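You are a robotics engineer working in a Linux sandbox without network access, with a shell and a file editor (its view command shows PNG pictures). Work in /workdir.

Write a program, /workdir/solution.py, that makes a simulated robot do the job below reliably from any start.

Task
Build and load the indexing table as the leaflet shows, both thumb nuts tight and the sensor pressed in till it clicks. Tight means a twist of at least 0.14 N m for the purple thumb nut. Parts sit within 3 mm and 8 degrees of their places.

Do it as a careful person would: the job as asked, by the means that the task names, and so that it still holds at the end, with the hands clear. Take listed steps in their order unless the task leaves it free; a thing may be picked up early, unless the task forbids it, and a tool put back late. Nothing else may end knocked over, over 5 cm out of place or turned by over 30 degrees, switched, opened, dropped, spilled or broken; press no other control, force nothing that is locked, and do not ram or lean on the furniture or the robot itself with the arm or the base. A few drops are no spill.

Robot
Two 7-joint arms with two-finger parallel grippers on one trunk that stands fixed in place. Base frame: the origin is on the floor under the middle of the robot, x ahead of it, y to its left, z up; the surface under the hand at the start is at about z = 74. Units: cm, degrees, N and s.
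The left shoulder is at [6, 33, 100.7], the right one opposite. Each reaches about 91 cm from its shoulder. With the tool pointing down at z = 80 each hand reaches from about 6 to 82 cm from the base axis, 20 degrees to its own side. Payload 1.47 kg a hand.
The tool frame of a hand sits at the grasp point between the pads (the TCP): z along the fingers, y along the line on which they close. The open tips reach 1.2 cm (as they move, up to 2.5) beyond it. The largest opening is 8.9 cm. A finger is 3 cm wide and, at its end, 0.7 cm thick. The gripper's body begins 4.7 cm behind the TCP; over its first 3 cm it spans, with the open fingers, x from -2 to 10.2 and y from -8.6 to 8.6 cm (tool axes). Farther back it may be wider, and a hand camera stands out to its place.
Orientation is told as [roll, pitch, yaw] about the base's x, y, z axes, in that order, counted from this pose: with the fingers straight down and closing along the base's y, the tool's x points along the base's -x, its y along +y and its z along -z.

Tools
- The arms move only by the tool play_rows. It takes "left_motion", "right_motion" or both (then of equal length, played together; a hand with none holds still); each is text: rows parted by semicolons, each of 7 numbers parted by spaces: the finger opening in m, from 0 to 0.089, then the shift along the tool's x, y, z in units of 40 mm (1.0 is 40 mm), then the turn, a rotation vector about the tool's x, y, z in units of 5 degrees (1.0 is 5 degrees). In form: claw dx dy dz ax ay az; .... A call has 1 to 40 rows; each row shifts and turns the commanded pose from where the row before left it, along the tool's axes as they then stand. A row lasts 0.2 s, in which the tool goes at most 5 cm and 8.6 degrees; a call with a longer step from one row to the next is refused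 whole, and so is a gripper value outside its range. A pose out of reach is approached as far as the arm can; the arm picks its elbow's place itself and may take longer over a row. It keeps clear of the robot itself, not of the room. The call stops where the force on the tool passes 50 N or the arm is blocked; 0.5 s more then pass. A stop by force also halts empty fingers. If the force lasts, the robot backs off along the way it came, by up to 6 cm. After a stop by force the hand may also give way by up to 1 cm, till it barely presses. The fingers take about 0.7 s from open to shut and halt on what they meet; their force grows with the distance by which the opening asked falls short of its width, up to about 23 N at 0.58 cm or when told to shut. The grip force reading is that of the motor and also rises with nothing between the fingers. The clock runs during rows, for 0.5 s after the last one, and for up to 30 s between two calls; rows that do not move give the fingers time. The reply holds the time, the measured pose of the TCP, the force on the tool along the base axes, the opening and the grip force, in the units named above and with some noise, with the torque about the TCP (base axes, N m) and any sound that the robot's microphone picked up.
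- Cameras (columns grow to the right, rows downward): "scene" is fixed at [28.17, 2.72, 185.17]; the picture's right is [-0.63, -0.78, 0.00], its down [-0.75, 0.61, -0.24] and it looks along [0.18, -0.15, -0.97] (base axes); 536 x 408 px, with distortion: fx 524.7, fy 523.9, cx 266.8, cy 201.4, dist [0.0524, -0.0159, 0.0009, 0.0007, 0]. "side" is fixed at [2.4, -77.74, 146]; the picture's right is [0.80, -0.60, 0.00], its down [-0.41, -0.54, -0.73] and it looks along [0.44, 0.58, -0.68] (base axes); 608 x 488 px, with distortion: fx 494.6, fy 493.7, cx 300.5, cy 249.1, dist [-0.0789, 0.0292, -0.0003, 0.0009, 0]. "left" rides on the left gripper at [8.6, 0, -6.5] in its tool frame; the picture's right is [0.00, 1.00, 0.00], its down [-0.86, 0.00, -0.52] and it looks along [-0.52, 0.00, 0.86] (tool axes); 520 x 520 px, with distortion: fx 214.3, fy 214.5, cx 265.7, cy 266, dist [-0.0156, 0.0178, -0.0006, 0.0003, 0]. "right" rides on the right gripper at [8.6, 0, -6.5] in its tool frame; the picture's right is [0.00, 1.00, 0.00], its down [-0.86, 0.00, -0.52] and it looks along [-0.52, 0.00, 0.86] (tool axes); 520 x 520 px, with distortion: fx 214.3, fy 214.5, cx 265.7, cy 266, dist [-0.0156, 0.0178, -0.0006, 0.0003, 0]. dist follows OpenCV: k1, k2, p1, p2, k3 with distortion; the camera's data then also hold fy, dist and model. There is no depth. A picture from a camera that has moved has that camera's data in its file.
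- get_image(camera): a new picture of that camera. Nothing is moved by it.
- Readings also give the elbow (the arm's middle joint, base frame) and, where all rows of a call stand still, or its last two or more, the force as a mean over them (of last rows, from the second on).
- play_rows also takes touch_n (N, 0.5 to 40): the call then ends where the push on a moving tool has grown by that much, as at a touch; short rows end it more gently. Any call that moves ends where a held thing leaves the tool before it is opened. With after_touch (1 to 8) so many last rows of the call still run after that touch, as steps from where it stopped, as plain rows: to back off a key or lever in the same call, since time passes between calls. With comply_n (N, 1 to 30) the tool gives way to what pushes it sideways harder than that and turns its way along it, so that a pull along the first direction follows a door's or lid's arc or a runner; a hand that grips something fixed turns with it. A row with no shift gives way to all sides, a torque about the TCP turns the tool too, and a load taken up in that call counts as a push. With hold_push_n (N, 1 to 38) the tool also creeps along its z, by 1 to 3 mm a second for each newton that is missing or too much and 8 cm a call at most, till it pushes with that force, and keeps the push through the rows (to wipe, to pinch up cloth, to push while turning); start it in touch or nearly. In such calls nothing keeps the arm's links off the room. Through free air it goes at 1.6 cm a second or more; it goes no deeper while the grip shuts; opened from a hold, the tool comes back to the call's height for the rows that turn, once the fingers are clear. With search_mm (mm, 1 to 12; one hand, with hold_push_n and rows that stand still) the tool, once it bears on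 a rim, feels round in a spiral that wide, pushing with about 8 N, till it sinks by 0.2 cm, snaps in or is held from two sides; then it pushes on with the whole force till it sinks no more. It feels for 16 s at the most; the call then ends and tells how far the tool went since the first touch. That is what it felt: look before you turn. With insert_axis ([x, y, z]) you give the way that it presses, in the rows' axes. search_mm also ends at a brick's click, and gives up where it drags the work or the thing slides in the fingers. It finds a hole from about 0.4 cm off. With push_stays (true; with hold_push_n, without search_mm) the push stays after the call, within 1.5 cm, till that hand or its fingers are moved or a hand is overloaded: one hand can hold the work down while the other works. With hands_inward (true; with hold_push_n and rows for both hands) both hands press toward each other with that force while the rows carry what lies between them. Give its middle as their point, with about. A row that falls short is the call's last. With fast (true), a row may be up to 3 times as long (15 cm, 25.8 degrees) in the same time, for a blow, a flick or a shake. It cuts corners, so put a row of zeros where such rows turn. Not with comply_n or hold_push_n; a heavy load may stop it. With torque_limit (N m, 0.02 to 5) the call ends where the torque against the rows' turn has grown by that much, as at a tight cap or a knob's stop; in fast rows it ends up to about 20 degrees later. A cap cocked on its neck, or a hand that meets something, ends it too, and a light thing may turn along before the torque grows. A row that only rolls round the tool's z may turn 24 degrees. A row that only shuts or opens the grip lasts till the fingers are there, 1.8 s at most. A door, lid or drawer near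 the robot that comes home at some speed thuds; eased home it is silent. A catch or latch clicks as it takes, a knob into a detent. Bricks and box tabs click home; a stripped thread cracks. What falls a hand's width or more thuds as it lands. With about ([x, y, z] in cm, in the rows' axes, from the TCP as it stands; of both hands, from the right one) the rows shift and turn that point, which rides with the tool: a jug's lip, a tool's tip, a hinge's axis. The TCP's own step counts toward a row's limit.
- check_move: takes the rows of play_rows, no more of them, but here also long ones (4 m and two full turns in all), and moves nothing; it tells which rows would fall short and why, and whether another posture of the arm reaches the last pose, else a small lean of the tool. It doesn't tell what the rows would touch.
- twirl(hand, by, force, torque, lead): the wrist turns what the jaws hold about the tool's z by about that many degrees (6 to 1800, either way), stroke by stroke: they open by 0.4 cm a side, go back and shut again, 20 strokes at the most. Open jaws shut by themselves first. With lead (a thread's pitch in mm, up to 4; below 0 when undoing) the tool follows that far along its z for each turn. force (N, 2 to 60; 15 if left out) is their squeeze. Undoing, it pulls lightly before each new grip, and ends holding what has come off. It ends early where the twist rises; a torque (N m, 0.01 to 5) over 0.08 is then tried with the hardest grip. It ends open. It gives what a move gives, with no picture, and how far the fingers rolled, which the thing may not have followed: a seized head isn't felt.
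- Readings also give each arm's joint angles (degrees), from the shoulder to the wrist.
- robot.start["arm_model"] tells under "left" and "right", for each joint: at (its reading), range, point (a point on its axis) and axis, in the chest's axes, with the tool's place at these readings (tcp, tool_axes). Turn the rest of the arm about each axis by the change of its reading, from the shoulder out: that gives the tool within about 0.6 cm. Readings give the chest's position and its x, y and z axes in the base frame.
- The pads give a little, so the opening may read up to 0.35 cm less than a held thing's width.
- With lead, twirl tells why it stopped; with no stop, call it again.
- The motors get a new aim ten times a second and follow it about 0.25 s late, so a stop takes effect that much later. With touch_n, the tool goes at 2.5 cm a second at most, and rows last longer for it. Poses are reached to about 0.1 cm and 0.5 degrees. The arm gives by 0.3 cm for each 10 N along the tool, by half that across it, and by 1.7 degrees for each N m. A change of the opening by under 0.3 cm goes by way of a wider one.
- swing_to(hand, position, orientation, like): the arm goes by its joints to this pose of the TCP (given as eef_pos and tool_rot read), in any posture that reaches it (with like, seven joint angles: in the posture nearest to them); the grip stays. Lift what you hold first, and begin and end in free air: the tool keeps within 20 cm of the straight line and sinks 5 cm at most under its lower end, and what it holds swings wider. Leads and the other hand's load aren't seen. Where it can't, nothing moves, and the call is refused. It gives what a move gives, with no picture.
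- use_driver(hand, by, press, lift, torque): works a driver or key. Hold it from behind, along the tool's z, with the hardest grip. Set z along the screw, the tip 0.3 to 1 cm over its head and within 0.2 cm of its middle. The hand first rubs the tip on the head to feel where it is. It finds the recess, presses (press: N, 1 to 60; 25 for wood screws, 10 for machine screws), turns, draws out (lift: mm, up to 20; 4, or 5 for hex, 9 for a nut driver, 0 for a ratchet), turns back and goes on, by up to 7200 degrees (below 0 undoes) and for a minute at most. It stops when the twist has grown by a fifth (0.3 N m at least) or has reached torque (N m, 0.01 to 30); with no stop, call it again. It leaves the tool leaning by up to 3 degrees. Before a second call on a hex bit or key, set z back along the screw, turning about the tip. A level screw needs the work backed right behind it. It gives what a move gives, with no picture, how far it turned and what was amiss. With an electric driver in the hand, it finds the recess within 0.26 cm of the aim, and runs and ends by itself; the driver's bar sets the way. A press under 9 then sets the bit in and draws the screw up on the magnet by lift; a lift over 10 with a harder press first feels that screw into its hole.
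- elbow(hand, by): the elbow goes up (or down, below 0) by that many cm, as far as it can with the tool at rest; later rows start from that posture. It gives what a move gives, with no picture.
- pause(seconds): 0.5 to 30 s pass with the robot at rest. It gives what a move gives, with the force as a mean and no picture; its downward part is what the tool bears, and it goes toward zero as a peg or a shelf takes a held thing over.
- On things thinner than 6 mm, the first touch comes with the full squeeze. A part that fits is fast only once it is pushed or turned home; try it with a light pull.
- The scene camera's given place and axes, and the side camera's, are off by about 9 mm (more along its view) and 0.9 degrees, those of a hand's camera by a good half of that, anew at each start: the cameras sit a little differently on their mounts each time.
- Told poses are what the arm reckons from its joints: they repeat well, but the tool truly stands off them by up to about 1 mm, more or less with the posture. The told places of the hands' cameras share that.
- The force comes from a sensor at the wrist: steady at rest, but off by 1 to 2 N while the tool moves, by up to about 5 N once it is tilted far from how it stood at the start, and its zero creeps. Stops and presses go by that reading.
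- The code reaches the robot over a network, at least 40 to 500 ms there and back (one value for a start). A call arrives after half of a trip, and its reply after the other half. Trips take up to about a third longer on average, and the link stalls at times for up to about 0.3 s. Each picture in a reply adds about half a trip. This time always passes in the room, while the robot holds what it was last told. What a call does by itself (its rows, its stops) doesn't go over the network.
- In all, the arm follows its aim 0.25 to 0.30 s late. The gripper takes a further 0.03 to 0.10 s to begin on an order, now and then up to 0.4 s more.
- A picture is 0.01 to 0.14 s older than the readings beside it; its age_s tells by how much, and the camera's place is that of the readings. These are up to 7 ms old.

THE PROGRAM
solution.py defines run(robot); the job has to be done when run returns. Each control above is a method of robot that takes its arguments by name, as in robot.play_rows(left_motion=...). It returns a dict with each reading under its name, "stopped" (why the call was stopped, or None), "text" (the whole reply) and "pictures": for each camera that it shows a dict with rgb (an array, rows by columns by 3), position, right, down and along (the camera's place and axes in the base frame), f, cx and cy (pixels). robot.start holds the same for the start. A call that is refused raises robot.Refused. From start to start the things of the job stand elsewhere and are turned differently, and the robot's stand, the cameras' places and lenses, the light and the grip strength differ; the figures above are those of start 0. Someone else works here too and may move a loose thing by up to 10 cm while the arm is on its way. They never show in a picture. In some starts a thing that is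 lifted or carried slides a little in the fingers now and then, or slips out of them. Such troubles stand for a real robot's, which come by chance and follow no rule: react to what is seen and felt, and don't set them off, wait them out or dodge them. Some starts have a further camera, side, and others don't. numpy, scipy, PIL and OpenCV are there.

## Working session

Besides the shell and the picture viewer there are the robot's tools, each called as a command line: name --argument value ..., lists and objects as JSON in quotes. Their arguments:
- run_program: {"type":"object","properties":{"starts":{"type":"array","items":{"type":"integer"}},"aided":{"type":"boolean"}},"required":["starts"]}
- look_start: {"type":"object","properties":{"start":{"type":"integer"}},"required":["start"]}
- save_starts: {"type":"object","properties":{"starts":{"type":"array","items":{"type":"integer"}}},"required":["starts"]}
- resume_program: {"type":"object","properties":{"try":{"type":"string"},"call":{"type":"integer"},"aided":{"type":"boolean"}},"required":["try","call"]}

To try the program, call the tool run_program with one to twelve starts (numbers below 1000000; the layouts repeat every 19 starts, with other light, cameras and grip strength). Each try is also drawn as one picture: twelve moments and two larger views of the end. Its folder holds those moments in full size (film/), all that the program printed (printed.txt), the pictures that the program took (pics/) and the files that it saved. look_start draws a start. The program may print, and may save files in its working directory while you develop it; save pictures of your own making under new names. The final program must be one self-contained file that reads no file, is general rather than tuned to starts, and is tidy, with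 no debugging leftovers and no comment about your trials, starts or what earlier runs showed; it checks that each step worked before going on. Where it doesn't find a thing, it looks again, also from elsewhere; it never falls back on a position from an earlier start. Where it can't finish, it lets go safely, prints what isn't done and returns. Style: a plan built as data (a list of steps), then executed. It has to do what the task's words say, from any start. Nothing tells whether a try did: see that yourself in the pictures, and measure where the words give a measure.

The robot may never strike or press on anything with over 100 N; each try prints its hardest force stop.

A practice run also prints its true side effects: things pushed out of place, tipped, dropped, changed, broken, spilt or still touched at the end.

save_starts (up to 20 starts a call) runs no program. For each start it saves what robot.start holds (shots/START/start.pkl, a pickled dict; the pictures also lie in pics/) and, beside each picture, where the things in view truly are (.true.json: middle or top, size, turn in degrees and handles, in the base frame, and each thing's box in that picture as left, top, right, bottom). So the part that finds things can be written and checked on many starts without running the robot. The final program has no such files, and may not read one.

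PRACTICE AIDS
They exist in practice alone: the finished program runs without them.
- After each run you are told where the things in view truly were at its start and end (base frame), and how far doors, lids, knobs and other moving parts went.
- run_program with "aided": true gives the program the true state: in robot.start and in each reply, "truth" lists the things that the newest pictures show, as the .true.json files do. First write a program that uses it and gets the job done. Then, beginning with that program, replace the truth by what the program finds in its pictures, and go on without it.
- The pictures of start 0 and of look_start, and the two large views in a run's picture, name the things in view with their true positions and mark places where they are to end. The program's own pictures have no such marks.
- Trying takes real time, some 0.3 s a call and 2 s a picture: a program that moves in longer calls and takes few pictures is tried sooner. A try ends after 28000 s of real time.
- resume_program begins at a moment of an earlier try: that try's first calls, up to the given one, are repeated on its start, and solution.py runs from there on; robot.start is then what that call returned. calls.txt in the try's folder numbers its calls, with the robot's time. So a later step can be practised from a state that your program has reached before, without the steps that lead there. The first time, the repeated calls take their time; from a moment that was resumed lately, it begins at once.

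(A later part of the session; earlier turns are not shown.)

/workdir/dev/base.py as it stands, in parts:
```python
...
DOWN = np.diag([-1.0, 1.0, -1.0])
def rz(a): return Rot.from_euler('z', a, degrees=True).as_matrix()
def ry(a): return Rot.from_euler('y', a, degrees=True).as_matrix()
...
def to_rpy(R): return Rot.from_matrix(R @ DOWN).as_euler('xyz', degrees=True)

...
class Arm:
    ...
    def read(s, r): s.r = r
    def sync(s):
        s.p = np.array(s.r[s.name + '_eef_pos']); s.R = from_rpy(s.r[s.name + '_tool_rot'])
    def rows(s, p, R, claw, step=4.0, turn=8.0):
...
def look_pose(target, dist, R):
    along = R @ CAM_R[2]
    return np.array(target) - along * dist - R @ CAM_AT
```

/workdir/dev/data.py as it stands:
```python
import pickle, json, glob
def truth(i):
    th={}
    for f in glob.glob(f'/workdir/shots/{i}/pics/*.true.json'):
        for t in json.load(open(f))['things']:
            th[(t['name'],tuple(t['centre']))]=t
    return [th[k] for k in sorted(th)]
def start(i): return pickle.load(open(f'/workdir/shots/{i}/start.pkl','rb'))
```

View /tmp/a.png

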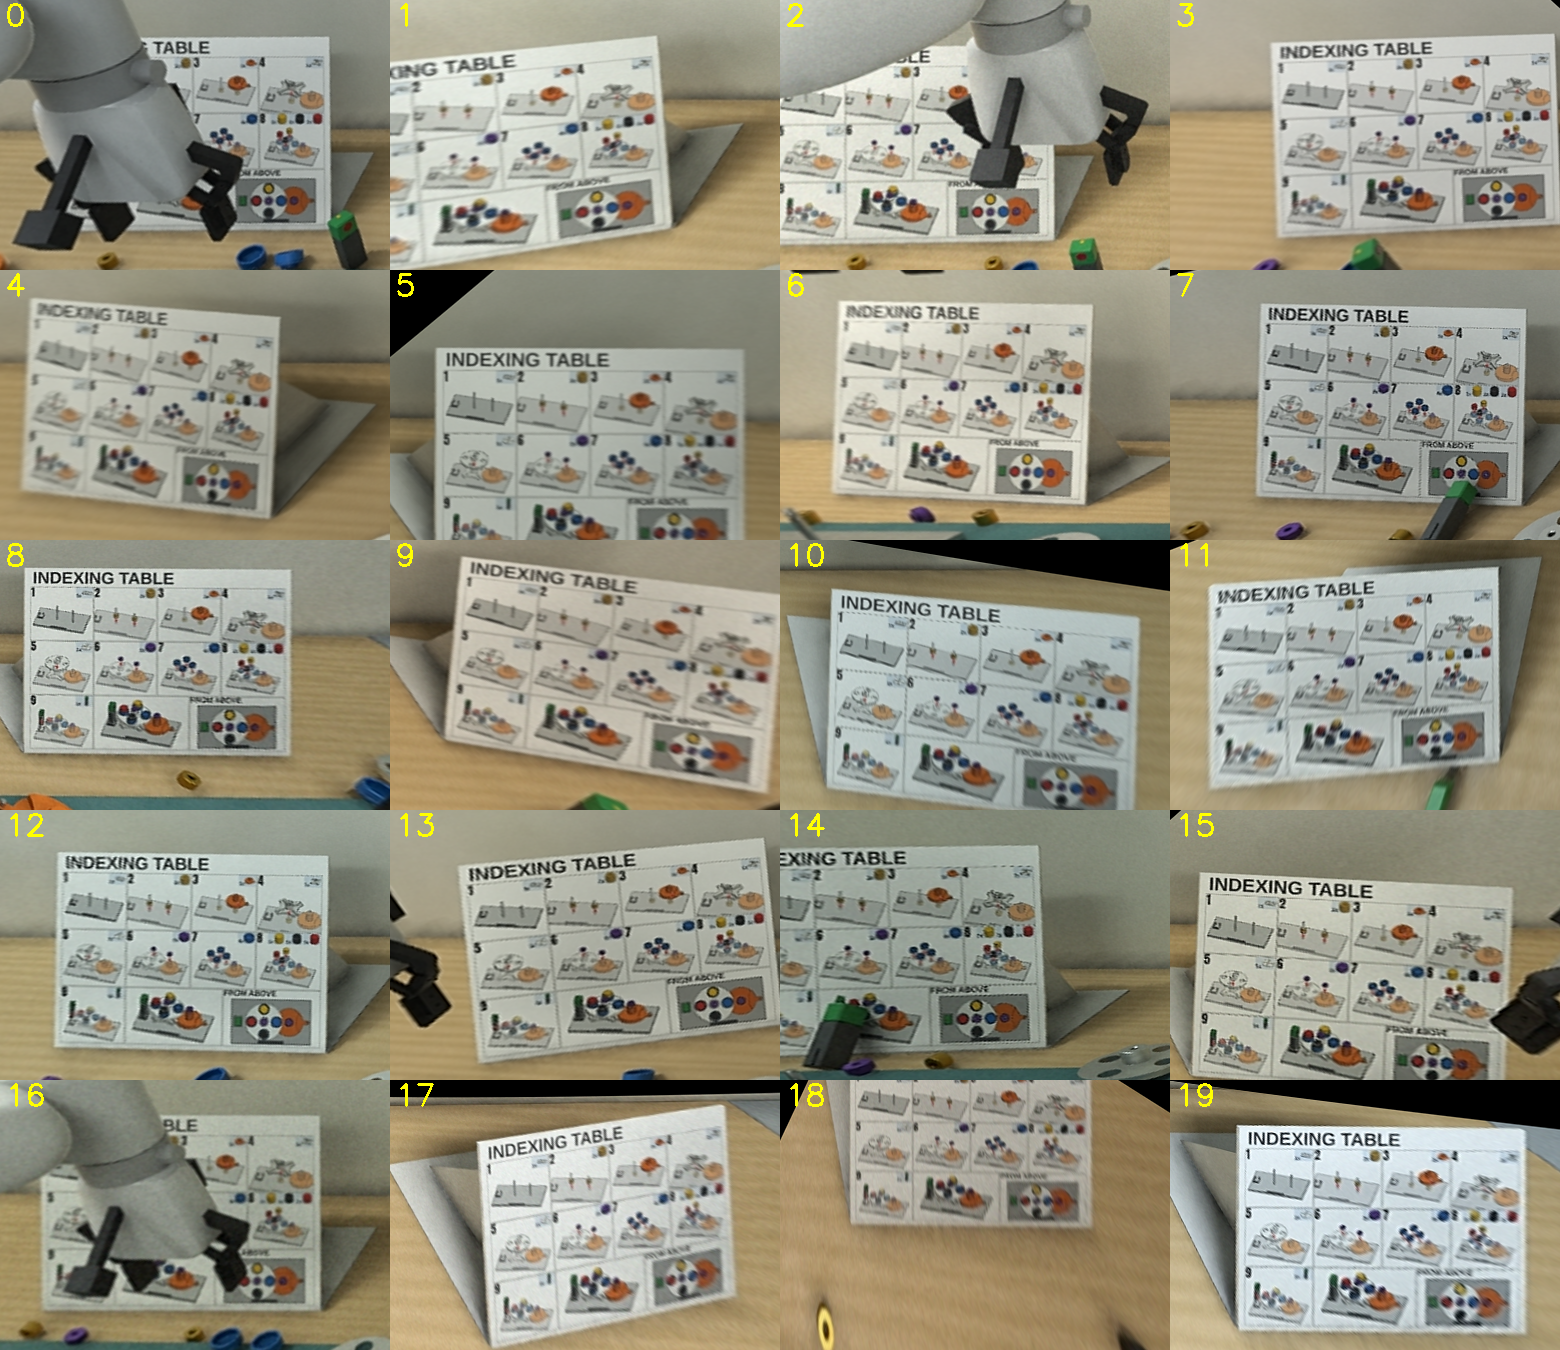

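```bash
cd /workdir; cat > dev/kin.py <<'E'

def axis_turn(axis, angles):
    a = np.radians(angles)[:, None, None]
    K = np.array([[0, -axis[2], axis[1]], [axis[2], 0, -axis[0]], [-axis[1], axis[0], 0]])
    return np.eye(3) + np.sin(a) * K + (1 - np.cos(a)) * (K @ K)

class Chain:
    def __init__(s, start, name):
        m = start['arm_model'][name]
        C = np.array(start['chest axes'], float); o = np.array(start['chest position'], float)
        s.at = np.array(m['at']); s.range = np.array(m['range'])
        s.point = np.array(m['point']) @ C + o
        s.axis = np.array(m['axis']) @ C; s.axis /= np.linalg.norm(s.axis, axis=1)[:, None]
        s.tcp = np.array(m['tcp']) @ C + o
        s.tool = Rot.from_matrix((np.array(m['tool_axes']) @ C).T).as_matrix()
    def fk(s, q):
        q = np.atleast_2d(q); n = len(q)
        R = np.tile(np.eye(3), (n, 1, 1)); t = np.zeros((n, 3)); P = []; A = []
        for j in range(7):
            p = R @ s.point[j] + t; P.append(p); A.append(R @ s.axis[j])
            R = R @ axis_turn(s.axis[j], q[:, j] - s.at[j]); t = p - R @ s.point[j]
        return R @ s.tcp + t, R @ s.tool, np.stack(P, 1), np.stack(A, 1)
    def ik(s, p, R):
        p = np.atleast_2d(p); R = R.reshape(-1, 3, 3); n = len(p)
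        w = p - 25 * R[:, :, 2] - s.point[0]
        q = np.tile([0., 0, 0, 100, 0, 80, 0], (n, 1))
        zero = s.fk(q[:1])[0][0] - s.point[0]
        q[:, 0] = s.axis[0, 2] * np.degrees(np.arctan2(w[:, 1], w[:, 0]) - math.atan2(zero[1], zero[0]))
        R0 = s.fk(q)[1]; A = s.fk(q)[3][:, 6]
        q[:, 6] = np.degrees(np.arctan2((np.cross(R0[:, :, 0], R[:, :, 0]) * A).sum(1)+(np.cross(R0[:, :, 1], R[:, :, 1]) * A).sum(1), (R0[:, :, :2] * R[:, :, :2]).sum((1,2))))
        free = [0, 1, 3, 4, 5, 6]
        for it in range(25):
            pc, Rc, P, A = s.fk(q)
            e = np.c_[p - pc, 20 * Rot.from_matrix(R @ Rc.transpose(0, 2, 1)).as_rotvec()]
            J = np.concatenate([np.cross(A, pc[:, None] - P), 20 * A], 2)[:, free]
            d = np.degrees(np.linalg.solve(J @ J.transpose(0, 2, 1) + .5 * np.eye(6), J @ e[..., None])[..., 0])
            q[:, free] += d * np.minimum(1, 20 / np.abs(d).max(1).clip(1e-9))[:, None]
        q[:, 6] = (q[:, 6] + 180) % 360 - 180
        return q, np.linalg.norm(e, axis=1)
E
cat > /tmp/a.py <<'E'
import sys; sys.path.insert(0,'dev')
from base import *
from data import *
exec(open('dev/kin.py').read())
np.set_printoptions(precision=2,suppress=True,linewidth=150)
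s=start(0)
for n in('left','right'):
    c=Chain(s,n)
    for i in (3,8):
        t=start(i); p,R,_,_=c.fk(t[n+'_joint angles']); print(p,t[n+'_eef_pos'],to_rpy(R[0]))
    p,R,P,A=c.fk([0,0,0,90,0,90,0]); print(p,R,P,A)
    for yaw in (0,90,180,-90):
        print(yaw,c.ik([50,-10,85],rz(yaw)@DOWN))
    for x in (25,30,40,70,74,76,77,78): print(x,c.ik([x,c.point[0,1],80],rz(180)@DOWN))
E
python3 /tmp/a.py
```

```text
[[ 37.05  12.64 112.37]] [37.07, 12.61, 112.42] [ 0.11 -0.01 -0.01]
[[ 45.14  10.18 104.71]] [45.15, 10.12, 104.73] [-0.05  0.03  0.09]
[[ 53.09  33.03 113.06]] [[[ 1.  0.  0.]
  [ 0. -1.  0.]
  [ 0. -0. -1.]]] [[[  5.98  33.02 100.69]
  [  5.98  33.02 100.69]
  [  5.98  33.02 129.99]
  [ 11.23  33.02 129.99]
  [ 45.48  33.02 137.74]
  [ 45.48  33.02 137.74]
  [ 53.08  33.02 128.04]]] [[[ 0.  0. -1.]
  [ 0.  1.  0.]
  [-0.  0. -1.]
  [ 0.  1.  0.]
  [-1. -0.  0.]
  [ 0.  1.  0.]
  [-0. -0.  1.]]]
0 (array([[  44.34,   34.68,    0.  ,   88.26,    0.01,   57.06, -135.66]]), array([0.]))
90 (array([[ 44.34,  34.67,   0.  ,  88.28,   0.01,  57.06, -45.66]]), array([0.]))
180 (array([[44.35, 34.68,  0.  , 88.26,  0.01, 57.07, 44.34]]), array([0.]))
-90 (array([[ 44.34,  34.69,   0.  ,  88.25,   0.01,  57.07, 134.34]]), array([0.]))
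25 (array([[  0.02, -45.62,   0.  , 183.61,   0.01,  42.01,   0.02]]), array([0.]))
30 (array([[  0.02, -27.33,   0.  , 174.22,   0.  ,  33.11,   0.01]]), array([0.]))
40 (array([[  0.01,  -5.42,   0.  , 155.17,   0.  ,  30.26,   0.01]]), array([0.]))
70 (array([[ 0.  , 43.67,  0.  , 81.83,  0.01, 54.5 ,  0.  ]]), array([0.]))
74 (array([[ 0.  , 53.1 ,  0.  , 65.19,  0.01, 61.72,  0.  ]]), array([0.]))
76 (array([[ 0.  , 59.39,  0.  , 53.88,  0.01, 66.73,  0.  ]]), array([0.]))
77 (array([[ 0.  , 63.55,  0.  , 46.33,  0.01, 70.12,  0.  ]]), array([0.]))
78 (array([[ 0.  , 69.9 ,  0.  , 34.73,  0.01, 75.38,  0.  ]]), array([0.]))
[[ 39.55 -24.   108.01]] [39.56, -23.97, 108.04] [-0.02 -0.01 -0.04]
[[ 39.4  -24.22 107.77]] [39.41, -24.21, 107.75] [-0.03 -0.01  0.04]
[[ 53.09 -32.98 113.06]] [[[ 1. -0.  0.]
  [-0. -1. -0.]
  [ 0.  0. -1.]]] [[[  5.98 -32.98 100.69]
  [  5.98 -32.98 100.69]
  [  5.98 -32.98 129.98]
  [ 11.24 -32.98 129.99]
  [ 45.48 -32.98 137.74]
  [ 45.48 -32.98 137.74]
  [ 53.09 -32.98 128.04]]] [[[ 0.  0.  1.]
  [-0.  1.  0.]
  [ 0.  0.  1.]
  [-0.  1. -0.]
  [ 1.  0. -0.]
  [-0.  1. -0.]
  [ 0. -0. -1.]]]
0 (array([[  27.56,   13.7 ,    0.  ,  120.34,    0.01,   45.97, -152.45]]), array([0.]))
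90 (array([[ 27.56,  13.71,   0.  , 120.32,   0.01,  45.97, 117.56]]), array([0.]))
180 (array([[ 27.57,  13.7 ,   0.  , 120.33,   0.01,  45.97,  27.57]]), array([0.]))
-90 (array([[ 27.56,  13.69,   0.  , 120.35,   0.01,  45.97, -62.44]]), array([0.]))
25 (array([[  0.02, -45.61,   0.  , 183.61,   0.  ,  42.  ,   0.01]]), array([0.]))
30 (array([[  0.01, -27.33,   0.  , 174.22,   0.  ,  33.11,   0.01]]), array([0.]))
40 (array([[  0.01,  -5.42,   0.  , 155.16,   0.01,  30.26,   0.  ]]), array([0.]))
70 (array([[ 0.  , 43.67,  0.  , 81.83,  0.01, 54.51, -0.  ]]), array([0.]))
74 (array([[-0.  , 53.09,  0.  , 65.19,  0.01, 61.72, -0.  ]]), array([0.]))
76 (array([[-0.  , 59.38,  0.  , 53.89,  0.01, 66.73, -0.  ]]), array([0.]))
77 (array([[-0.  , 63.54,  0.  , 46.34,  0.01, 70.12, -0.  ]]), array([0.]))
78 (array([[-0.  , 69.89,  0.  , 34.74,  0.01, 75.38, -0.  ]]), array([0.]))
```

```bash
cd /workdir; cat > dev/exp_common.py <<'E'
import pickle, time
np.set_printoptions(precision=2,suppress=True,linewidth=170)
class Arm2(Arm):
    def __init__(s,robot,name):
        super().__init__(robot,name); s.chain=Chain(robot.start,name); s.shots=[]
    @property
    def q(s): return np.array(s.r[s.name+'_joint angles'])
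    def swing(s,p,R):
        q,e=s.chain.ik(p,R)
        try:
            s.read(s.robot.swing_to(hand=s.name,position=[float(v) for v in p],orientation=[float(v) for v in to_rpy(R)],like=[float(v) for v in q[0]]))
        except s.robot.Refused as ex: print('REFUSED',ex)
        s.sync(); print('swing',s.name,s.p-p,q[0],s.q,s.r['time_s'],s.r['stopped'])
    def play(s,poses,**kw):
        s.sync(); rows=[]; p,R=s.p,s.R
        for p1,R1 in poses:
            rows.append('%.4f '%s.claw+' '.join('%.5f'%v for v in [*(R.T@(p1-p)/4),*(Rot.from_matrix(R.T@R1).as_rotvec(degrees=True)/5)])); p,R=p1,R1
        for i in range(0,len(rows),40):
            s.read(s.robot.play_rows(**{s.name+'_motion':';'.join(rows[i:i+40])},**kw))
            if s.r['stopped']: print('STOP',s.r['stopped']); break
        s.sync()
    def travel(s,p,R,verbose=True):
        s.sync(); p=np.array(p,float)
        def split(p,R):
            z=R[:,2]; ax=np.cross([0,0,-1],z); n=np.linalg.norm(ax)
            lean=ax/max(n,1e-9)*math.atan2(n,-z[2])
            x=Rot.from_rotvec(-lean).as_matrix()@R[:,0]
            w=p-25*z-s.chain.point[0]; az=math.degrees(math.atan2(w[1],w[0]))
            h=math.degrees(math.atan2(x[1],x[0]))
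            return lean, az+(h-az+180)%360-180
        l0,h0=split(s.p,s.R); l1,h1=split(p,R)
        n=max(1,math.ceil(max(np.linalg.norm(p-s.p)/4,(abs(h1-h0)+math.degrees(np.linalg.norm(l1-l0)))/8)))
        s.play([(s.p+(p-s.p)*t,Rot.from_rotvec(l0+(l1-l0)*t).as_matrix()@rz(h0+(h1-h0)*t+180)@DOWN) for t in np.arange(1,n+1)/n])
        if verbose: print('travel',s.name,s.p-p,Rot.from_matrix(s.R@R.T).as_rotvec(degrees=True),s.chain.ik(p,R)[0][0],s.q,s.r['time_s'])
    def shot(s,tag):
        r=s.robot.get_image(camera=s.name); s.read(r); s.sync()
        pic=dict(r['pictures'][s.name]); pic.update(tag=tag,arm=s.name,tcp=s.p,tool=s.R,q=s.q,truth=r.get('truth'),width=r[s.name+'_gripper_width'])
        s.shots.append(pic); return pic
def ori(heading,tilt=0):
    "heading: where the camera side points; tilt>0 lifts the camera"
    return rz(heading+180)@DOWN@ry(tilt)
E
cat dev/base.py dev/kin.py dev/exp_common.py > solution.py; cat >> solution.py <<'E'
def run(robot):
    t0=time.time()
    L=Arm2(robot,'left'); Rr=Arm2(robot,'right')
    L.swing([22,62,108],ori(60)); Rr.swing([22,-62,108],ori(-60))
    T={}
    for t in robot.start['truth']: T.setdefault(t['name'],[]).append(np.array(t['centre']))
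    c=T['spindle plate'][0]-[0,0,3]
    for A,sg in((Rr,-1),(L,1)):
        w=c-A.chain.point[0]; az=math.degrees(math.atan2(w[1],w[0]))
        for h,tl,d in ((0,0,27),(-50,-25,27),(-100,0,27),(-150,20,28),(-120,-25,36),(50,0,40),(100,-25,27),(150,0,27),(120,20,27)):
            R=ori(az+h,tl); p=look_pose(c,d,R); p[2]=max(p[2],92)
            if h==0: p[0]-=5; p[2]=98
            A.travel(p,R); A.shot('plate')
        for name in (['round table plate','green-headed sensor'] if sg<0 else ['orange drive wheel','white star wheel']):
            cc=T[name][0]; w=cc-A.chain.point[0]; az=math.degrees(math.atan2(w[1],w[0]))
            for i,(h,tl,d) in enumerate(((150,20,14),(70,-25,14),(-30,0,14),(-130,0,14))):
                R=ori(az+h,tl); p=look_pose(cc,d,R); p[2]=max(p[2],87 if 'sensor' in name else 83)
                if i==0: A.travel(np.r_[p[:2],95],R)
                A.travel(p,R); A.shot(name)
            A.travel(np.r_[p[:2],95],R)
        A.travel([22,62*sg,108],ori(60*sg))
    for i in range(4):
        L.play([(L.p,L.R)]); print(L.p,to_rpy(L.R))
    for i in range(5):
        L.play([(L.p+[.02,0,0],L.R)]); print(L.p,to_rpy(L.R))
    for i in range(5):
        L.play([(L.p-[.02,0,0],L.R)]); print(L.p,to_rpy(L.R))
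    pickle.dump(L.shots+Rr.shots,open('shots.pkl','wb')); print(time.time()-t0)
E
```

```text
(no output)
```

run_program --starts '[8]' --aided true

```text
start 8: the program crashed; ended at 11 s after 4 calls; force stops 0; side effects: none; picture: runs/004_start8/film.png
truly, at the start (base frame, cm): spindle plate middle [46.2, -5.9, 80.2], turned 174.0 degrees; brass bush middle [67.0, -2.5, 74.8], turned 179.0 degrees; brass bush middle [33.2, 9.6, 76.0], turned 61.0 degrees; orange drive wheel middle [59.5, 24.4, 77.4], turned 53.0 degrees; white star wheel middle [39.7, 32.2, 77.3], turned -7.0 degrees; round table plate middle [65.6, -38.3, 76.3], turned 40.0 degrees; blue nest cup middle [64.2, -26.0, 76.3], turned -91.0 degrees; blue nest cup middle [35.8, -48.2, 75.6], turned -171.0 degrees; blue nest cup middle [47.4, -43.3, 76.3], turned -118.0 degrees; blue nest cup middle [46.3, -25.0, 76.3], turned 177.0 degrees; red test slug middle [34.8, -31.6, 76.4], turned 140.0 degrees; black test slug middle [49.3, -32.5, 76.4], turned 73.0 degrees; yellow test slug middle [55.2, 9.5, 76.4], turned 149.0 degrees; purple thumb nut middle [49.2, 30.1, 75.9], turned -128.0 degrees; purple thumb nut middle [42.9, 7.0, 75.9], turned 164.0 degrees; green-headed sensor middle [38.2, -24.1, 79.8], turned 86.0 degrees
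truly, at the end (base frame, cm): spindle plate middle [46.2, -5.9, 80.2], turned 174.0 degrees; brass bush middle [67.0, -2.5, 74.8], turned 179.0 degrees; brass bush middle [33.2, 9.6, 76.0], turned 61.0 degrees; orange drive wheel middle [59.5, 24.4, 77.4], turned 53.0 degrees; white star wheel middle [39.7, 32.2, 77.3], turned -7.0 degrees; round table plate middle [65.6, -38.3, 76.3], turned 40.0 degrees; blue nest cup middle [64.2, -26.0, 76.3], turned -91.0 degrees; blue nest cup middle [35.8, -48.2, 75.6], turned -171.0 degrees; blue nest cup middle [47.4, -43.3, 76.3], turned -118.0 degrees; blue nest cup middle [46.3, -25.0, 76.3], turned 177.0 degrees; red test slug middle [34.8, -31.6, 76.4], turned 140.0 degrees; black test slug middle [49.3, -32.5, 76.4], turned 73.0 degrees; yellow test slug middle [55.2, 9.5, 76.4], turned 149.0 degrees; purple thumb nut middle [49.2, 30.1, 75.9], turned -128.0 degrees; purple thumb nut middle [42.9, 7.0, 75.9], turned 164.0 degrees; green-headed sensor middle [38.2, -24.1, 79.8], turned 86.0 degrees
swing left [-0.07  0.   -0.03] [-61.05 -28.53   0.   125.19  -0.    83.35  -1.08] [-60.5 -28.7  -0.7 125.3  -0.1  83.4  -1.1] 3.7 None
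swing right [-0.01  0.01 -0.02] [-61.15 -28.56   0.   125.21   0.01  83.36  -1.13] [-61.1 -28.6  -0.1 125.2   0.2  83.3  -1.2] 7.2 None
travel right [-0.01  0.02 -0.06] [-0.03  0.22  0.11] [ 37.2    4.85   0.   109.02   0.01  66.13   3.22] [-25.7  12.   67.6 108.7 -11.9  67.3  12. ] 11.2
Traceback (most recent call last):
  File "solution.py", line 157, in run
    A.travel(p,R); A.shot('plate')
                   ~~~~~~^^^^^^^^^
  File "solution.py", line 139, in shot
    r=s.robot.get_image(camera=s.name); s.read(r); s.sync()
                                                   ~~~~~~^^
  File "solution.py", line 40, in sync
    s.p = np.array(s.r[s.name + '_eef_pos']); s.R = from_rpy(s.r[s.name + '_tool_rot'])
                   ~~~^^^^^^^^^^^^^^^^^^^^^
KeyError: 'right_eef_pos'
```

```bash
cd /workdir; sed -i 's/r=s.robot.get_image(camera=s.name); s.read(r); s.sync()/r=s.robot.get_image(camera=s.name)/' solution.py dev/exp_common.py
```

```text
(no output)
```

run_program --starts '[8]' --aided true

```text
start 8: the program crashed; ended at 11 s after 4 calls; force stops 0; side effects: none; picture: runs/005_start8/film.png
truly, at the start (base frame, cm): spindle plate middle [46.2, -5.9, 80.2], turned 174.0 degrees; brass bush middle [67.0, -2.5, 74.8], turned 179.0 degrees; brass bush middle [33.2, 9.6, 76.0], turned 61.0 degrees; orange drive wheel middle [59.5, 24.4, 77.4], turned 53.0 degrees; white star wheel middle [39.7, 32.2, 77.3], turned -7.0 degrees; round table plate middle [65.6, -38.3, 76.3], turned 40.0 degrees; blue nest cup middle [64.2, -26.0, 76.3], turned -91.0 degrees; blue nest cup middle [35.8, -48.2, 75.6], turned -171.0 degrees; blue nest cup middle [47.4, -43.3, 76.3], turned -118.0 degrees; blue nest cup middle [46.3, -25.0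, 76.3], turned 177.0 degrees; red test slug middle [34.8, -31.6, 76.4], turned 140.0 degrees; black test slug middle [49.3, -32.5, 76.4], turned 73.0 degrees; yellow test slug middle [55.2, 9.5, 76.4], turned 149.0 degrees; purple thumb nut middle [49.2, 30.1, 75.9], turned -128.0 degrees; purple thumb nut middle [42.9, 7.0, 75.9], turned 164.0 degrees; green-headed sensor middle [38.2, -24.1, 79.8], turned 86.0 degrees
truly, at the end (base frame, cm): spindle plate middle [46.2, -5.9, 80.2], turned 174.0 degrees; brass bush middle [67.0, -2.5, 74.8], turned 179.0 degrees; brass bush middle [33.2, 9.6, 76.0], turned 61.0 degrees; orange drive wheel middle [59.5, 24.4, 77.4], turned 53.0 degrees; white star wheel middle [39.7, 32.2, 77.3], turned -7.0 degrees; round table plate middle [65.6, -38.3, 76.3], turned 40.0 degrees; blue nest cup middle [64.2, -26.0, 76.3], turned -91.0 degrees; blue nest cup middle [35.8, -48.2, 75.6], turned -171.0 degrees; blue nest cup middle [47.4, -43.3, 76.3], turned -118.0 degrees; blue nest cup middle [46.3, -25.0, 76.3], turned 177.0 degrees; red test slug middle [34.8, -31.6, 76.4], turned 140.0 degrees; black test slug middle [49.3, -32.5, 76.4], turned 73.0 degrees; yellow test slug middle [55.2, 9.5, 76.4], turned 149.0 degrees; purple thumb nut middle [49.2, 30.1, 75.9], turned -128.0 degrees; purple thumb nut middle [42.9, 7.0, 75.9], turned 164.0 degrees; green-headed sensor middle [38.2, -24.1, 79.8], turned 86.0 degrees
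swing left [-0.07  0.   -0.03] [-61.05 -28.53   0.   125.19  -0.    83.35  -1.08] [-60.5 -28.7  -0.7 125.3  -0.1  83.4  -1.1] 3.7 None
swing right [-0.01  0.01 -0.02] [-61.15 -28.56   0.   125.21   0.01  83.36  -1.13] [-61.1 -28.6  -0.1 125.2   0.2  83.3  -1.2] 7.2 None
travel right [-0.01  0.02 -0.06] [-0.03  0.22  0.11] [ 37.2    4.85   0.   109.02   0.01  66.13   3.22] [-25.7  12.   67.6 108.7 -11.9  67.3  12. ] 11.2
Traceback (most recent call last):
  File "solution.py", line 157, in run
    A.travel(p,R); A.shot('plate')
                   ~~~~~~^^^^^^^^^
  File "solution.py", line 140, in shot
    pic=dict(r['pictures'][s.name]); pic.update(tag=tag,arm=s.name,tcp=s.p,tool=s.R,q=s.q,truth=r.get('truth'),width=r[s.name+'_gripper_width'])
                                                                                                                     ~^^^^^^^^^^^^^^^^^^^^^^^^^
KeyError: 'right_gripper_width'
```

```bash
cd /workdir; sed -i "s/width=r\[s.name/width=s.r[s.name/" solution.py dev/exp_common.py
```

```text
(no output)
```

run_program --starts '[8]' --aided true

```text
start 8: the program ran to its end; ended at 161 s after 95 calls; force stops 0; side effects: none; picture: runs/006_start8/film.png
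truly, at the start (base frame, cm): spindle plate middle [46.2, -5.9, 80.2], turned 174.0 degrees; brass bush middle [67.0, -2.5, 74.8], turned 179.0 degrees; brass bush middle [33.2, 9.6, 76.0], turned 61.0 degrees; orange drive wheel middle [59.5, 24.4, 77.4], turned 53.0 degrees; white star wheel middle [39.7, 32.2, 77.3], turned -7.0 degrees; round table plate middle [65.6, -38.3, 76.3], turned 40.0 degrees; blue nest cup middle [64.2, -26.0, 76.3], turned -91.0 degrees; blue nest cup middle [35.8, -48.2, 75.6], turned -171.0 degrees; blue nest cup middle [47.4, -43.3, 76.3], turned -118.0 degrees; blue nest cup middle [46.3, -25.0, 76.3], turned 177.0 degrees; red test slug middle [34.8, -31.6, 76.4], turned 140.0 degrees; black test slug middle [49.3, -32.5, 76.4], turned 73.0 degrees; yellow test slug middle [55.2, 9.5, 76.4], turned 149.0 degrees; purple thumb nut middle [49.2, 30.1, 75.9], turned -128.0 degrees; purple thumb nut middle [42.9, 7.0, 75.9], turned 164.0 degrees; green-headed sensor middle [38.2, -24.1, 79.8], turned 86.0 degrees
truly, at the end (base frame, cm): spindle plate middle [46.2, -5.9, 80.2], turned 174.0 degrees; brass bush middle [67.0, -2.5, 74.8], turned 179.0 degrees; brass bush middle [33.2, 9.6, 76.0], turned 61.0 degrees; orange drive wheel middle [59.5, 24.4, 77.4], turned 53.0 degrees; white star wheel middle [39.7, 32.2, 77.3], turned -7.0 degrees; round table plate middle [65.6, -38.3, 76.3], turned 40.0 degrees; blue nest cup middle [64.2, -26.0, 76.3], turned -91.0 degrees; blue nest cup middle [35.8, -48.2, 75.6], turned -171.0 degrees; blue nest cup middle [47.4, -43.3, 76.3], turned -118.0 degrees; blue nest cup middle [46.3, -25.0, 76.3], turned 177.0 degrees; red test slug middle [34.8, -31.6, 76.4], turned 140.0 degrees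; black test slug middle [49.3, -32.5, 76.4], turned 73.0 degrees; yellow test slug middle [55.2, 9.5, 76.4], turned 149.0 degrees; purple thumb nut middle [49.2, 30.1, 75.9], turned -128.0 degrees; purple thumb nut middle [42.9, 7.0, 75.9], turned 164.0 degrees; green-headed sensor middle [38.2, -24.1, 79.8], turned 86.0 degrees
84 157.95] [-126.7  -65.9  110.6   74.4   44.7   90.8  129. ] 110.5
travel left [-0.06 -0.05 -0.1 ] [-0.09 -0.16 -0.08] [-0.21 32.62  0.   95.52 23.65 66.64 48.31] [-142.2  -44.7  129.1   93.1   53.4   82.    31.6] 114.2
travel left [0.1  0.12 0.03] [-0.2  -0.09 -0.27] [  8.44  21.3    0.   113.09  -0.    45.62 -30.73] [-128.6  -30.3  132.3  111.7   29.1   50.5  -50.9] 118.2
travel left [-0.04 -0.14  0.03] [ 0.28 -0.02  0.33] [   8.08   24.7     0.    107.85   -0.     47.46 -131.09] [-142.9  -28.6  147.8  107.3   19.2   49.6 -143.4] 121.5
travel left [ 0.    0.09 -0.06] [-0.13  0.15 -0.07] [   8.08   16.21    0.     99.2    -0.     64.6  -131.09] [-141.4  -19.4  144.5   98.9   12.5   65.8 -139.7] 122.7
travel left [ 0.02 -0.05  0.08] [0.05 0.09 0.16] [  8.7   -4.     0.   122.72  -7.7   79.93 159.9 ] [-104.     9.3  115.6  122.1  -14.6   81.8  166.8] 131.2
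travel left [ 0.05  0.04 -0.04] [0.1  0.17 0.06] [  8.17   6.46   0.   132.11  -8.94  60.22 162.5 ] [-110.3  -14.2  117.3  132.     4.7   59.9  151.4] 132.8
travel left [ 0.02 -0.02 -0.03] [ 0.05 -0.41 -0.07] [-11.91  -0.49   0.   142.42  25.47  55.23  38.87] [-121.8    2.5  110.   143.    23.1   53.8   40.6] 136.5
travel left [ 0.   -0.05  0.04] [-0.15  0.33 -0.04] [  0.21 -13.64   0.   156.73  -0.    36.91 -31.19] [-125.9   23.1  123.   155.2  -29.2   42.1   -9.5] 140.3
travel left [0.04 0.03 0.03] [-0.14 -0.01 -0.04] [  -0.33   -9.59    0.    152.8    -0.     36.8  -131.73] [-106.2   35.   103.7  149.5  -46.1   50.4  -97.5] 143.6
travel left [-0.07 -0.03 -0.03] [-0.21 -0.08  0.06] [  -0.33  -23.04    0.    142.41   -0.     60.64 -131.73] [-114.8   44.6  124.7  140.1  -37.    72.9  -99.5] 144.9
travel left [ 0.03 -0.07  0.23] [ 0.26 -0.15  0.  ] [-61.05 -28.53   0.   125.19  -0.    83.35  -1.08] [-159.3   57.9  133.8  121.4  -39.1  102.7   41.4] 150.3
[ 22.04  61.9  108.22] [  -0.2    0.3 -120.2]
[ 22.04  61.9  108.22] [  -0.2    0.3 -120.2]
[ 22.04  61.9  108.22] [  -0.2    0.3 -120.2]
[ 22.04  61.9  108.22] [  -0.2    0.3 -120.2]
[ 22.04  61.9  108.22] [  -0.2    0.3 -120.2]
[ 22.14  61.98 108.24] [  -0.2    0.3 -120.2]
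[ 22.05  61.95 108.23] [  -0.2    0.3 -120.2]
[ 22.18  61.95 108.21] [  -0.2    0.3 -120.2]
[ 22.18  61.95 108.22] [  -0.2    0.3 -120.2]
[ 22.18  61.95 108.22] [  -0.2    0.3 -120.2]
[ 22.18  61.95 108.22] [  -0.2    0.3 -120.2]
[ 22.05  61.94 108.25] [  -0.2    0.3 -120.2]
[ 22.05  61.94 108.25] [  -0.2    0.3 -120.2]
[ 22.05  61.94 108.25] [  -0.2    0.3 -120.2]
133.88655018806458
```

```bash
cd /workdir; head -40 runs/006_start8/printed.txt; python3 -c "
import re,numpy as np
np.set_printoptions(precision=2,suppress=True,linewidth=200)
for n in('left','right'):
    E=np.array([[float(v) for g in re.findall(r'\[(.*?)\]',l)[:2] for v in g.split()] for l in open('runs/006_start8/printed.txt') if l.startswith('travel '+n)])
    print(E.std(0),E.cumsum(0).std(0)); print(E.cumsum(0).T)
import pickle,cv2
S=pickle.load(open('runs/006_start8/shots.pkl','rb'))
ims=[s['rgb'][::-1,::-1,::-1] for s in S if s['tag']=='plate']
cv2.imwrite('/tmp/a.png',cv2.resize(np.vstack([np.hstack(ims[i:i+6]) for i in (0,6,12)]),None,fx=.55,fy=.55,interpolation=cv2.INTER_AREA))
ims=[cv2.resize(s['rgb'][::-1,::-1,::-1][145:385,140:380],None,fx=1.7,fy=1.7,interpolation=cv2.INTER_CUBIC) for s in S if s['tag']!='plate']
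cv2.imwrite('/tmp/b.png',np.vstack([np.hstack(ims[i:i+4]) for i in (0,4,8,12)]))
"
```

```text
swing left [-0.07  0.   -0.03] [-61.05 -28.53   0.   125.19  -0.    83.35  -1.08] [-60.5 -28.7  -0.7 125.3  -0.1  83.4  -1.1] 3.7 None
swing right [-0.01  0.01 -0.02] [-61.15 -28.56   0.   125.21   0.01  83.36  -1.13] [-61.1 -28.6  -0.1 125.2   0.2  83.3  -1.2] 7.2 None
travel right [-0.01  0.02 -0.06] [-0.03  0.22  0.11] [ 37.2    4.85   0.   109.02   0.01  66.13   3.22] [-25.7  12.   67.6 108.7 -11.9  67.3  12. ] 11.2
travel right [-0.03 -0.04 -0.11] [0.   0.   0.01] [18.65 40.33  0.   66.63 13.95 93.91 33.05] [ -6.3  47.   42.4  67.  -11.8  93.4  47.7] 14.0
travel right [ 0.04 -0.04  0.03] [ 0.04 -0.09 -0.29] [ 27.63   3.32   0.   117.96   0.01  58.72  93.66] [-13.7   4.3  42.1 118.   -3.4  58.7  96.5] 16.6
travel right [0.   0.03 0.01] [-0.05  0.13  0.17] [ 38.42  18.88   0.    92.93  -8.49  86.41 156.35] [  8.5  22.8  36.6  92.1 -19.7  89.2 164.7] 19.3
travel right [-0.13  0.03 -0.02] [ 0.01 -0.18  0.02] [ -1.33  -6.4    0.   129.06  28.23  62.86  70.39] [-19.2  -7.   17.4 129.2  30.4  63.7  68.7] 21.9
travel right [ 0.13 -0.03 -0.01] [0.01 0.1  0.01] [ 43.32  18.75   0.    79.32   0.    81.93 -40.65] [ 10.2  24.2  44.1  78.5 -16.6  83.9 -30.5] 27.6
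travel right [-0.07 -0.03  0.1 ] [ 0.   -0.    0.01] [ 58.52   8.95   0.   115.44 -26.85  64.9  -61.89] [ 12.5  13.4  49.5 114.5 -36.4  69.8 -55.1] 30.4
travel right [ 0.02  0.02 -0.  ] [ 0.02 -0.3   0.11] [  37.47   -3.92    0.    126.32    0.     57.61 -146.5 ] [  -4.6   -5.4   41.3  126.5    4.1   57.4 -149.8] 33.1
travel right [-0.01  0.06 -0.07] [-0.25  0.35 -0.15] [  26.05   13.8     0.    102.58   16.1    76.74 -133.45] [  -8.8   17.7   39.6  102.5    5.6   75.4 -125.2] 35.2
travel right [-0.8   1.5  -0.09] [ 0.1  -0.19  0.52] [ -10.33   69.63    0.      9.36    9.27  118.43 -152.09] [ -14.1   62.    22.3   24.8   -9.   111.8 -147.9] 38.1
travel right [-0.09 -0.04 -0.06] [0.04 0.22 0.12] [  -9.86   59.22    0.     47.79    8.39   91.19 -155.93] [ -18.5   60.6   19.8   47.8   -7.6   91.3 -149.7] 39.6
travel right [0.04 0.06 0.04] [ 0.01 -0.21 -0.03] [  3.77  43.61   0.    77.29 -22.75  73.13 -51.74] [  6.6  43.6  -4.1  77.6 -19.9  72.3 -53.1] 43.4
travel right [ 0.02 -0.03  0.  ] [-0.08  0.06 -0.41] [-4.44 30.85  0.   98.06  0.01 51.09 30.66] [  7.1  31.7 -13.7  97.8   9.1  51.7  25.3] 47.3
travel right [-0.01  0.09 -0.06] [-0.07  0.07  0.39] [ -4.12  34.62   0.    91.9    0.01  53.48 130.98] [ 21.5  39.4 -32.5  91.   24.   56.7 116.3] 50.6
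travel right [-0.01 -0.11  0.09] [-0.07  0.07 -0.01] [ -4.12  27.73   0.    82.41   0.01  69.87 130.98] [ 21.9  32.1 -35.5  81.6  18.8  72.3 119.9] 52.2
travel right [ 0.03  0.02 -0.06] [0.12 0.07 0.01] [   8.07   -4.63    0.    123.4     7.69   79.88 -159.96] [  14.2   -4.5   -6.   123.3    7.4   79.8 -159.7] 61.6
travel right [0.04 0.01 0.08] [ 0.14  0.17 -0.09] [   8.41    1.51    0.    130.56    8.36   66.68 -161.61] [  14.1    1.6   -5.8  130.3    8.7   67.  -161.8] 62.6
travel right [-0.01  0.   -0.13] [ 0.16 -0.47 -0.04] [ 29.51  -6.28   0.   141.1  -23.37  61.92 -41.76] [ 19.3  -6.6  10.  141.6 -22.5  60.9 -42.3] 66.3
travel right [ 0.02 -0.06  0.04] [-0.12  0.34  0.05] [ 16.65 -20.48   0.   154.67   0.01  45.82  31.21] [ 12.7 -20.3   4.  154.3   1.8  46.3  29.7] 70.2
travel right [-0.01  0.06  0.09] [-0.08 -0.18 -0.35] [ 17.17 -16.09   0.   150.9    0.01  45.2  131.74] [ -3.3 -17.4  21.  150.8   8.3  45.6 125.9] 73.4
travel right [ 0.01  0.   -0.06] [ 0.1  -0.26  0.25] [ 17.17 -23.74   0.   142.97   0.01  60.77 131.74] [ -3.  -25.2  18.5 143.1   8.9  61.  123.8] 74.5
travel right [0.01 0.   0.18] [ 0.04  0.14 -0.2 ] [-61.15 -28.56   0.   125.21   0.01  83.36  -1.13] [ -4.3 -40.5 -38.6 123.5 -23.9  90.3  24.5] 77.5
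travel left [ 0.18  0.04 -0.16] [0.14 0.14 0.15] [47.53 20.76  0.   87.81 -0.   71.43  3.45] [-88.9 -33.3 120.9  86.2  28.9  77.1 -14.4] 82.3
travel left [-0.06  1.42  0.94] [-4.49 -2.79  7.38] [ 58.58  75.2    0.     5.53 -15.9  117.5  -40.65] [-116.6  -68.3  138.4   19.5   23.2  111.3  -39.3] 85.0
travel left [-0.1   0.03 -0.  ] [ 0.06 -0.08  0.05] [ 49.56  17.12   0.    99.92  -0.    62.96 -94.52] [ -88.6  -24.1  130.8   99.5   19.8   65.5 -107.7] 87.7
travel left [ 0.06 -0.01  0.04] [ 0.07  0.29 -0.05] [  39.99   35.98    0.     67.05    8.63   95.05 -154.7 ] [-119.7  -40.6  145.8   65.2   27.    99.8 -165. ] 90.3
travel left [ 0.08 -0.01 -0.08] [ 0.02 -0.41  0.01] [ 74.19   5.09   0.   116.33 -28.64  61.85 -75.44] [-65.8  -6.7 138.5 116.8 -24.4  59.9 -78.4] 93.0
travel left [-0.01  0.06 -0.13] [0.07 0.31 0.15] [35.82 41.11  0.   44.6  -0.   94.29 41.74] [-123.9  -49.4  126.2   42.4   38.6  100.6   28.7] 98.9
travel left [0.02 0.02 0.04] [ 0.01 -0.34  0.08] [22.52 21.45  0.   98.55 26.58 67.69 66.52] [-110.7  -35.4  119.4   96.2   53.7   82.8   51.1] 101.5
travel left [-0.03  0.04 -0.  ] [-0.25  0.14 -0.25] [ 41.08   9.84   0.   109.77  -0.    60.4  147.  ] [-70.9 -39.8  95.7 107.3  42.   73.2 117.7] 104.4
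travel left [ 0.06 -0.05 -0.05] [ 0.19 -0.05  0.05] [ 51.24  28.89   0.    80.87 -15.94  82.93 130.9 ] [-84.2 -51.4 108.4  79.6  28.5  87.  103.4] 106.5
travel left [-0.1  -0.08 -0.04] [-0.16  0.39  0.07] [ 14.41  37.98   0.    64.78  -8.27  95.47 155.77] [-130.6  -58.8  106.6   62.3   40.   105.1  130.1] 109.3
travel left [0.05 0.16 0.06] [ 0.28 -0.1   0.13] [ 14.12  42.55   0.    76.99  -8.49  78.84 157.95] [-126.7  -65.9  110.6   74.4   44.7   90.8  129. ] 110.5
travel left [-0.06 -0.05 -0.1 ] [-0.09 -0.16 -0.08] [-0.21 32.62  0.   95.52 23.65 66.64 48.31] [-142.2  -44.7  129.1   93.1   53.4   82.    31.6] 114.2
travel left [0.1  0.12 0.03] [-0.2  -0.09 -0.27] [  8.44  21.3    0.   113.09  -0.    45.62 -30.73] [-128.6  -30.3  132.3  111.7   29.1   50.5  -50.9] 118.2
travel left [-0.04 -0.14  0.03] [ 0.28 -0.02  0.33] [   8.08   24.7     0.    107.85   -0.     47.46 -131.09] [-142.9  -28.6  147.8  107.3   19.2   49.6 -143.4] 121.5
travel left [ 0.    0.09 -0.06] [-0.13  0.15 -0.07] [   8.08   16.21    0.     99.2    -0.     64.6  -131.09] [-141.4  -19.4  144.5   98.9   12.5   65.8 -139.7] 122.7
travel left [ 0.02 -0.05  0.08] [0.05 0.09 0.16] [  8.7   -4.     0.   122.72  -7.7   79.93 159.9 ] [-104.     9.3  115.6  122.1  -14.6   81.8  166.8] 131.2
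[0.07 0.3  0.21 0.95 0.62 1.54] [0.06 0.32 0.19 0.91 0.59 1.57]
[[ 0.18  0.12  0.02  0.08  0.16  0.15  0.17  0.14  0.2   0.1   0.15  0.09  0.19  0.15  0.15  0.17  0.22  0.24  0.24  0.28  0.21  0.24]
 [ 0.04  1.46  1.49  1.48  1.47  1.53  1.55  1.59  1.54  1.46  1.62  1.57  1.69  1.55  1.64  1.59  1.63  1.61  1.56  1.59  1.56  1.49]
 [-0.16  0.78  0.78  0.82  0.74  0.61  0.65  0.65  0.6   0.56  0.62  0.52  0.55  0.58  0.52  0.6   0.56  0.53  0.57  0.6   0.57  0.8 ]
 [ 0.14 -4.35 -4.29 -4.22 -4.2  -4.13 -4.12 -4.37 -4.18 -4.34 -4.06 -4.15 -4.35 -4.07 -4.2  -4.15 -4.05 -4.   -4.15 -4.29 -4.5  -4.24]
 [ 0.14 -2.65 -2.73 -2.44 -2.85 -2.54 -2.88 -2.74 -2.79 -2.4  -2.5  -2.66 -2.75 -2.77 -2.62 -2.53 -2.36 -2.77 -2.44 -2.45 -2.53 -2.68]
 [ 0.15  7.53  7.58  7.53  7.54  7.69  7.77  7.52  7.57  7.64  7.77  7.69  7.42  7.75  7.68  7.84  7.9   7.83  7.79  7.75  7.81  7.81]]
[0.17 0.32 0.08 0.09 0.21 0.21] [0.41 0.76 0.08 0.1  0.14 0.25]
[[-0.01 -0.04  0.    0.   -0.13  0.   -0.07 -0.05 -0.06 -0.86 -0.95 -0.91 -0.89 -0.9  -0.91 -0.88 -0.84 -0.85 -0.83 -0.84 -0.83 -0.82]
 [ 0.02 -0.02 -0.06 -0.03  0.   -0.03 -0.06 -0.04  0.02  1.52  1.48  1.54  1.51  1.6   1.49  1.51  1.52  1.52  1.46  1.52  1.52  1.52]
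 [-0.06 -0.17 -0.14 -0.13 -0.15 -0.16 -0.06 -0.06 -0.13 -0.22 -0.28 -0.24 -0.24 -0.3  -0.21 -0.27 -0.19 -0.32 -0.28 -0.19 -0.25 -0.07]
 [-0.03 -0.03  0.01 -0.04 -0.03 -0.02 -0.02  0.   -0.25 -0.15 -0.11 -0.1  -0.18 -0.25 -0.32 -0.2  -0.06  0.1  -0.02 -0.1   0.    0.04]
 [ 0.22  0.22  0.13  0.26  0.08  0.18  0.18 -0.12  0.23  0.04  0.26  0.05  0.11  0.18  0.25  0.32  0.49  0.02  0.36  0.18 -0.08  0.06]
 [ 0.11  0.12 -0.17  0.    0.02  0.03  0.04  0.15  0.    0.52  0.64  0.61  0.2   0.59  0.58  0.59  0.5   0.46  0.51  0.16  0.41  0.21]]
```

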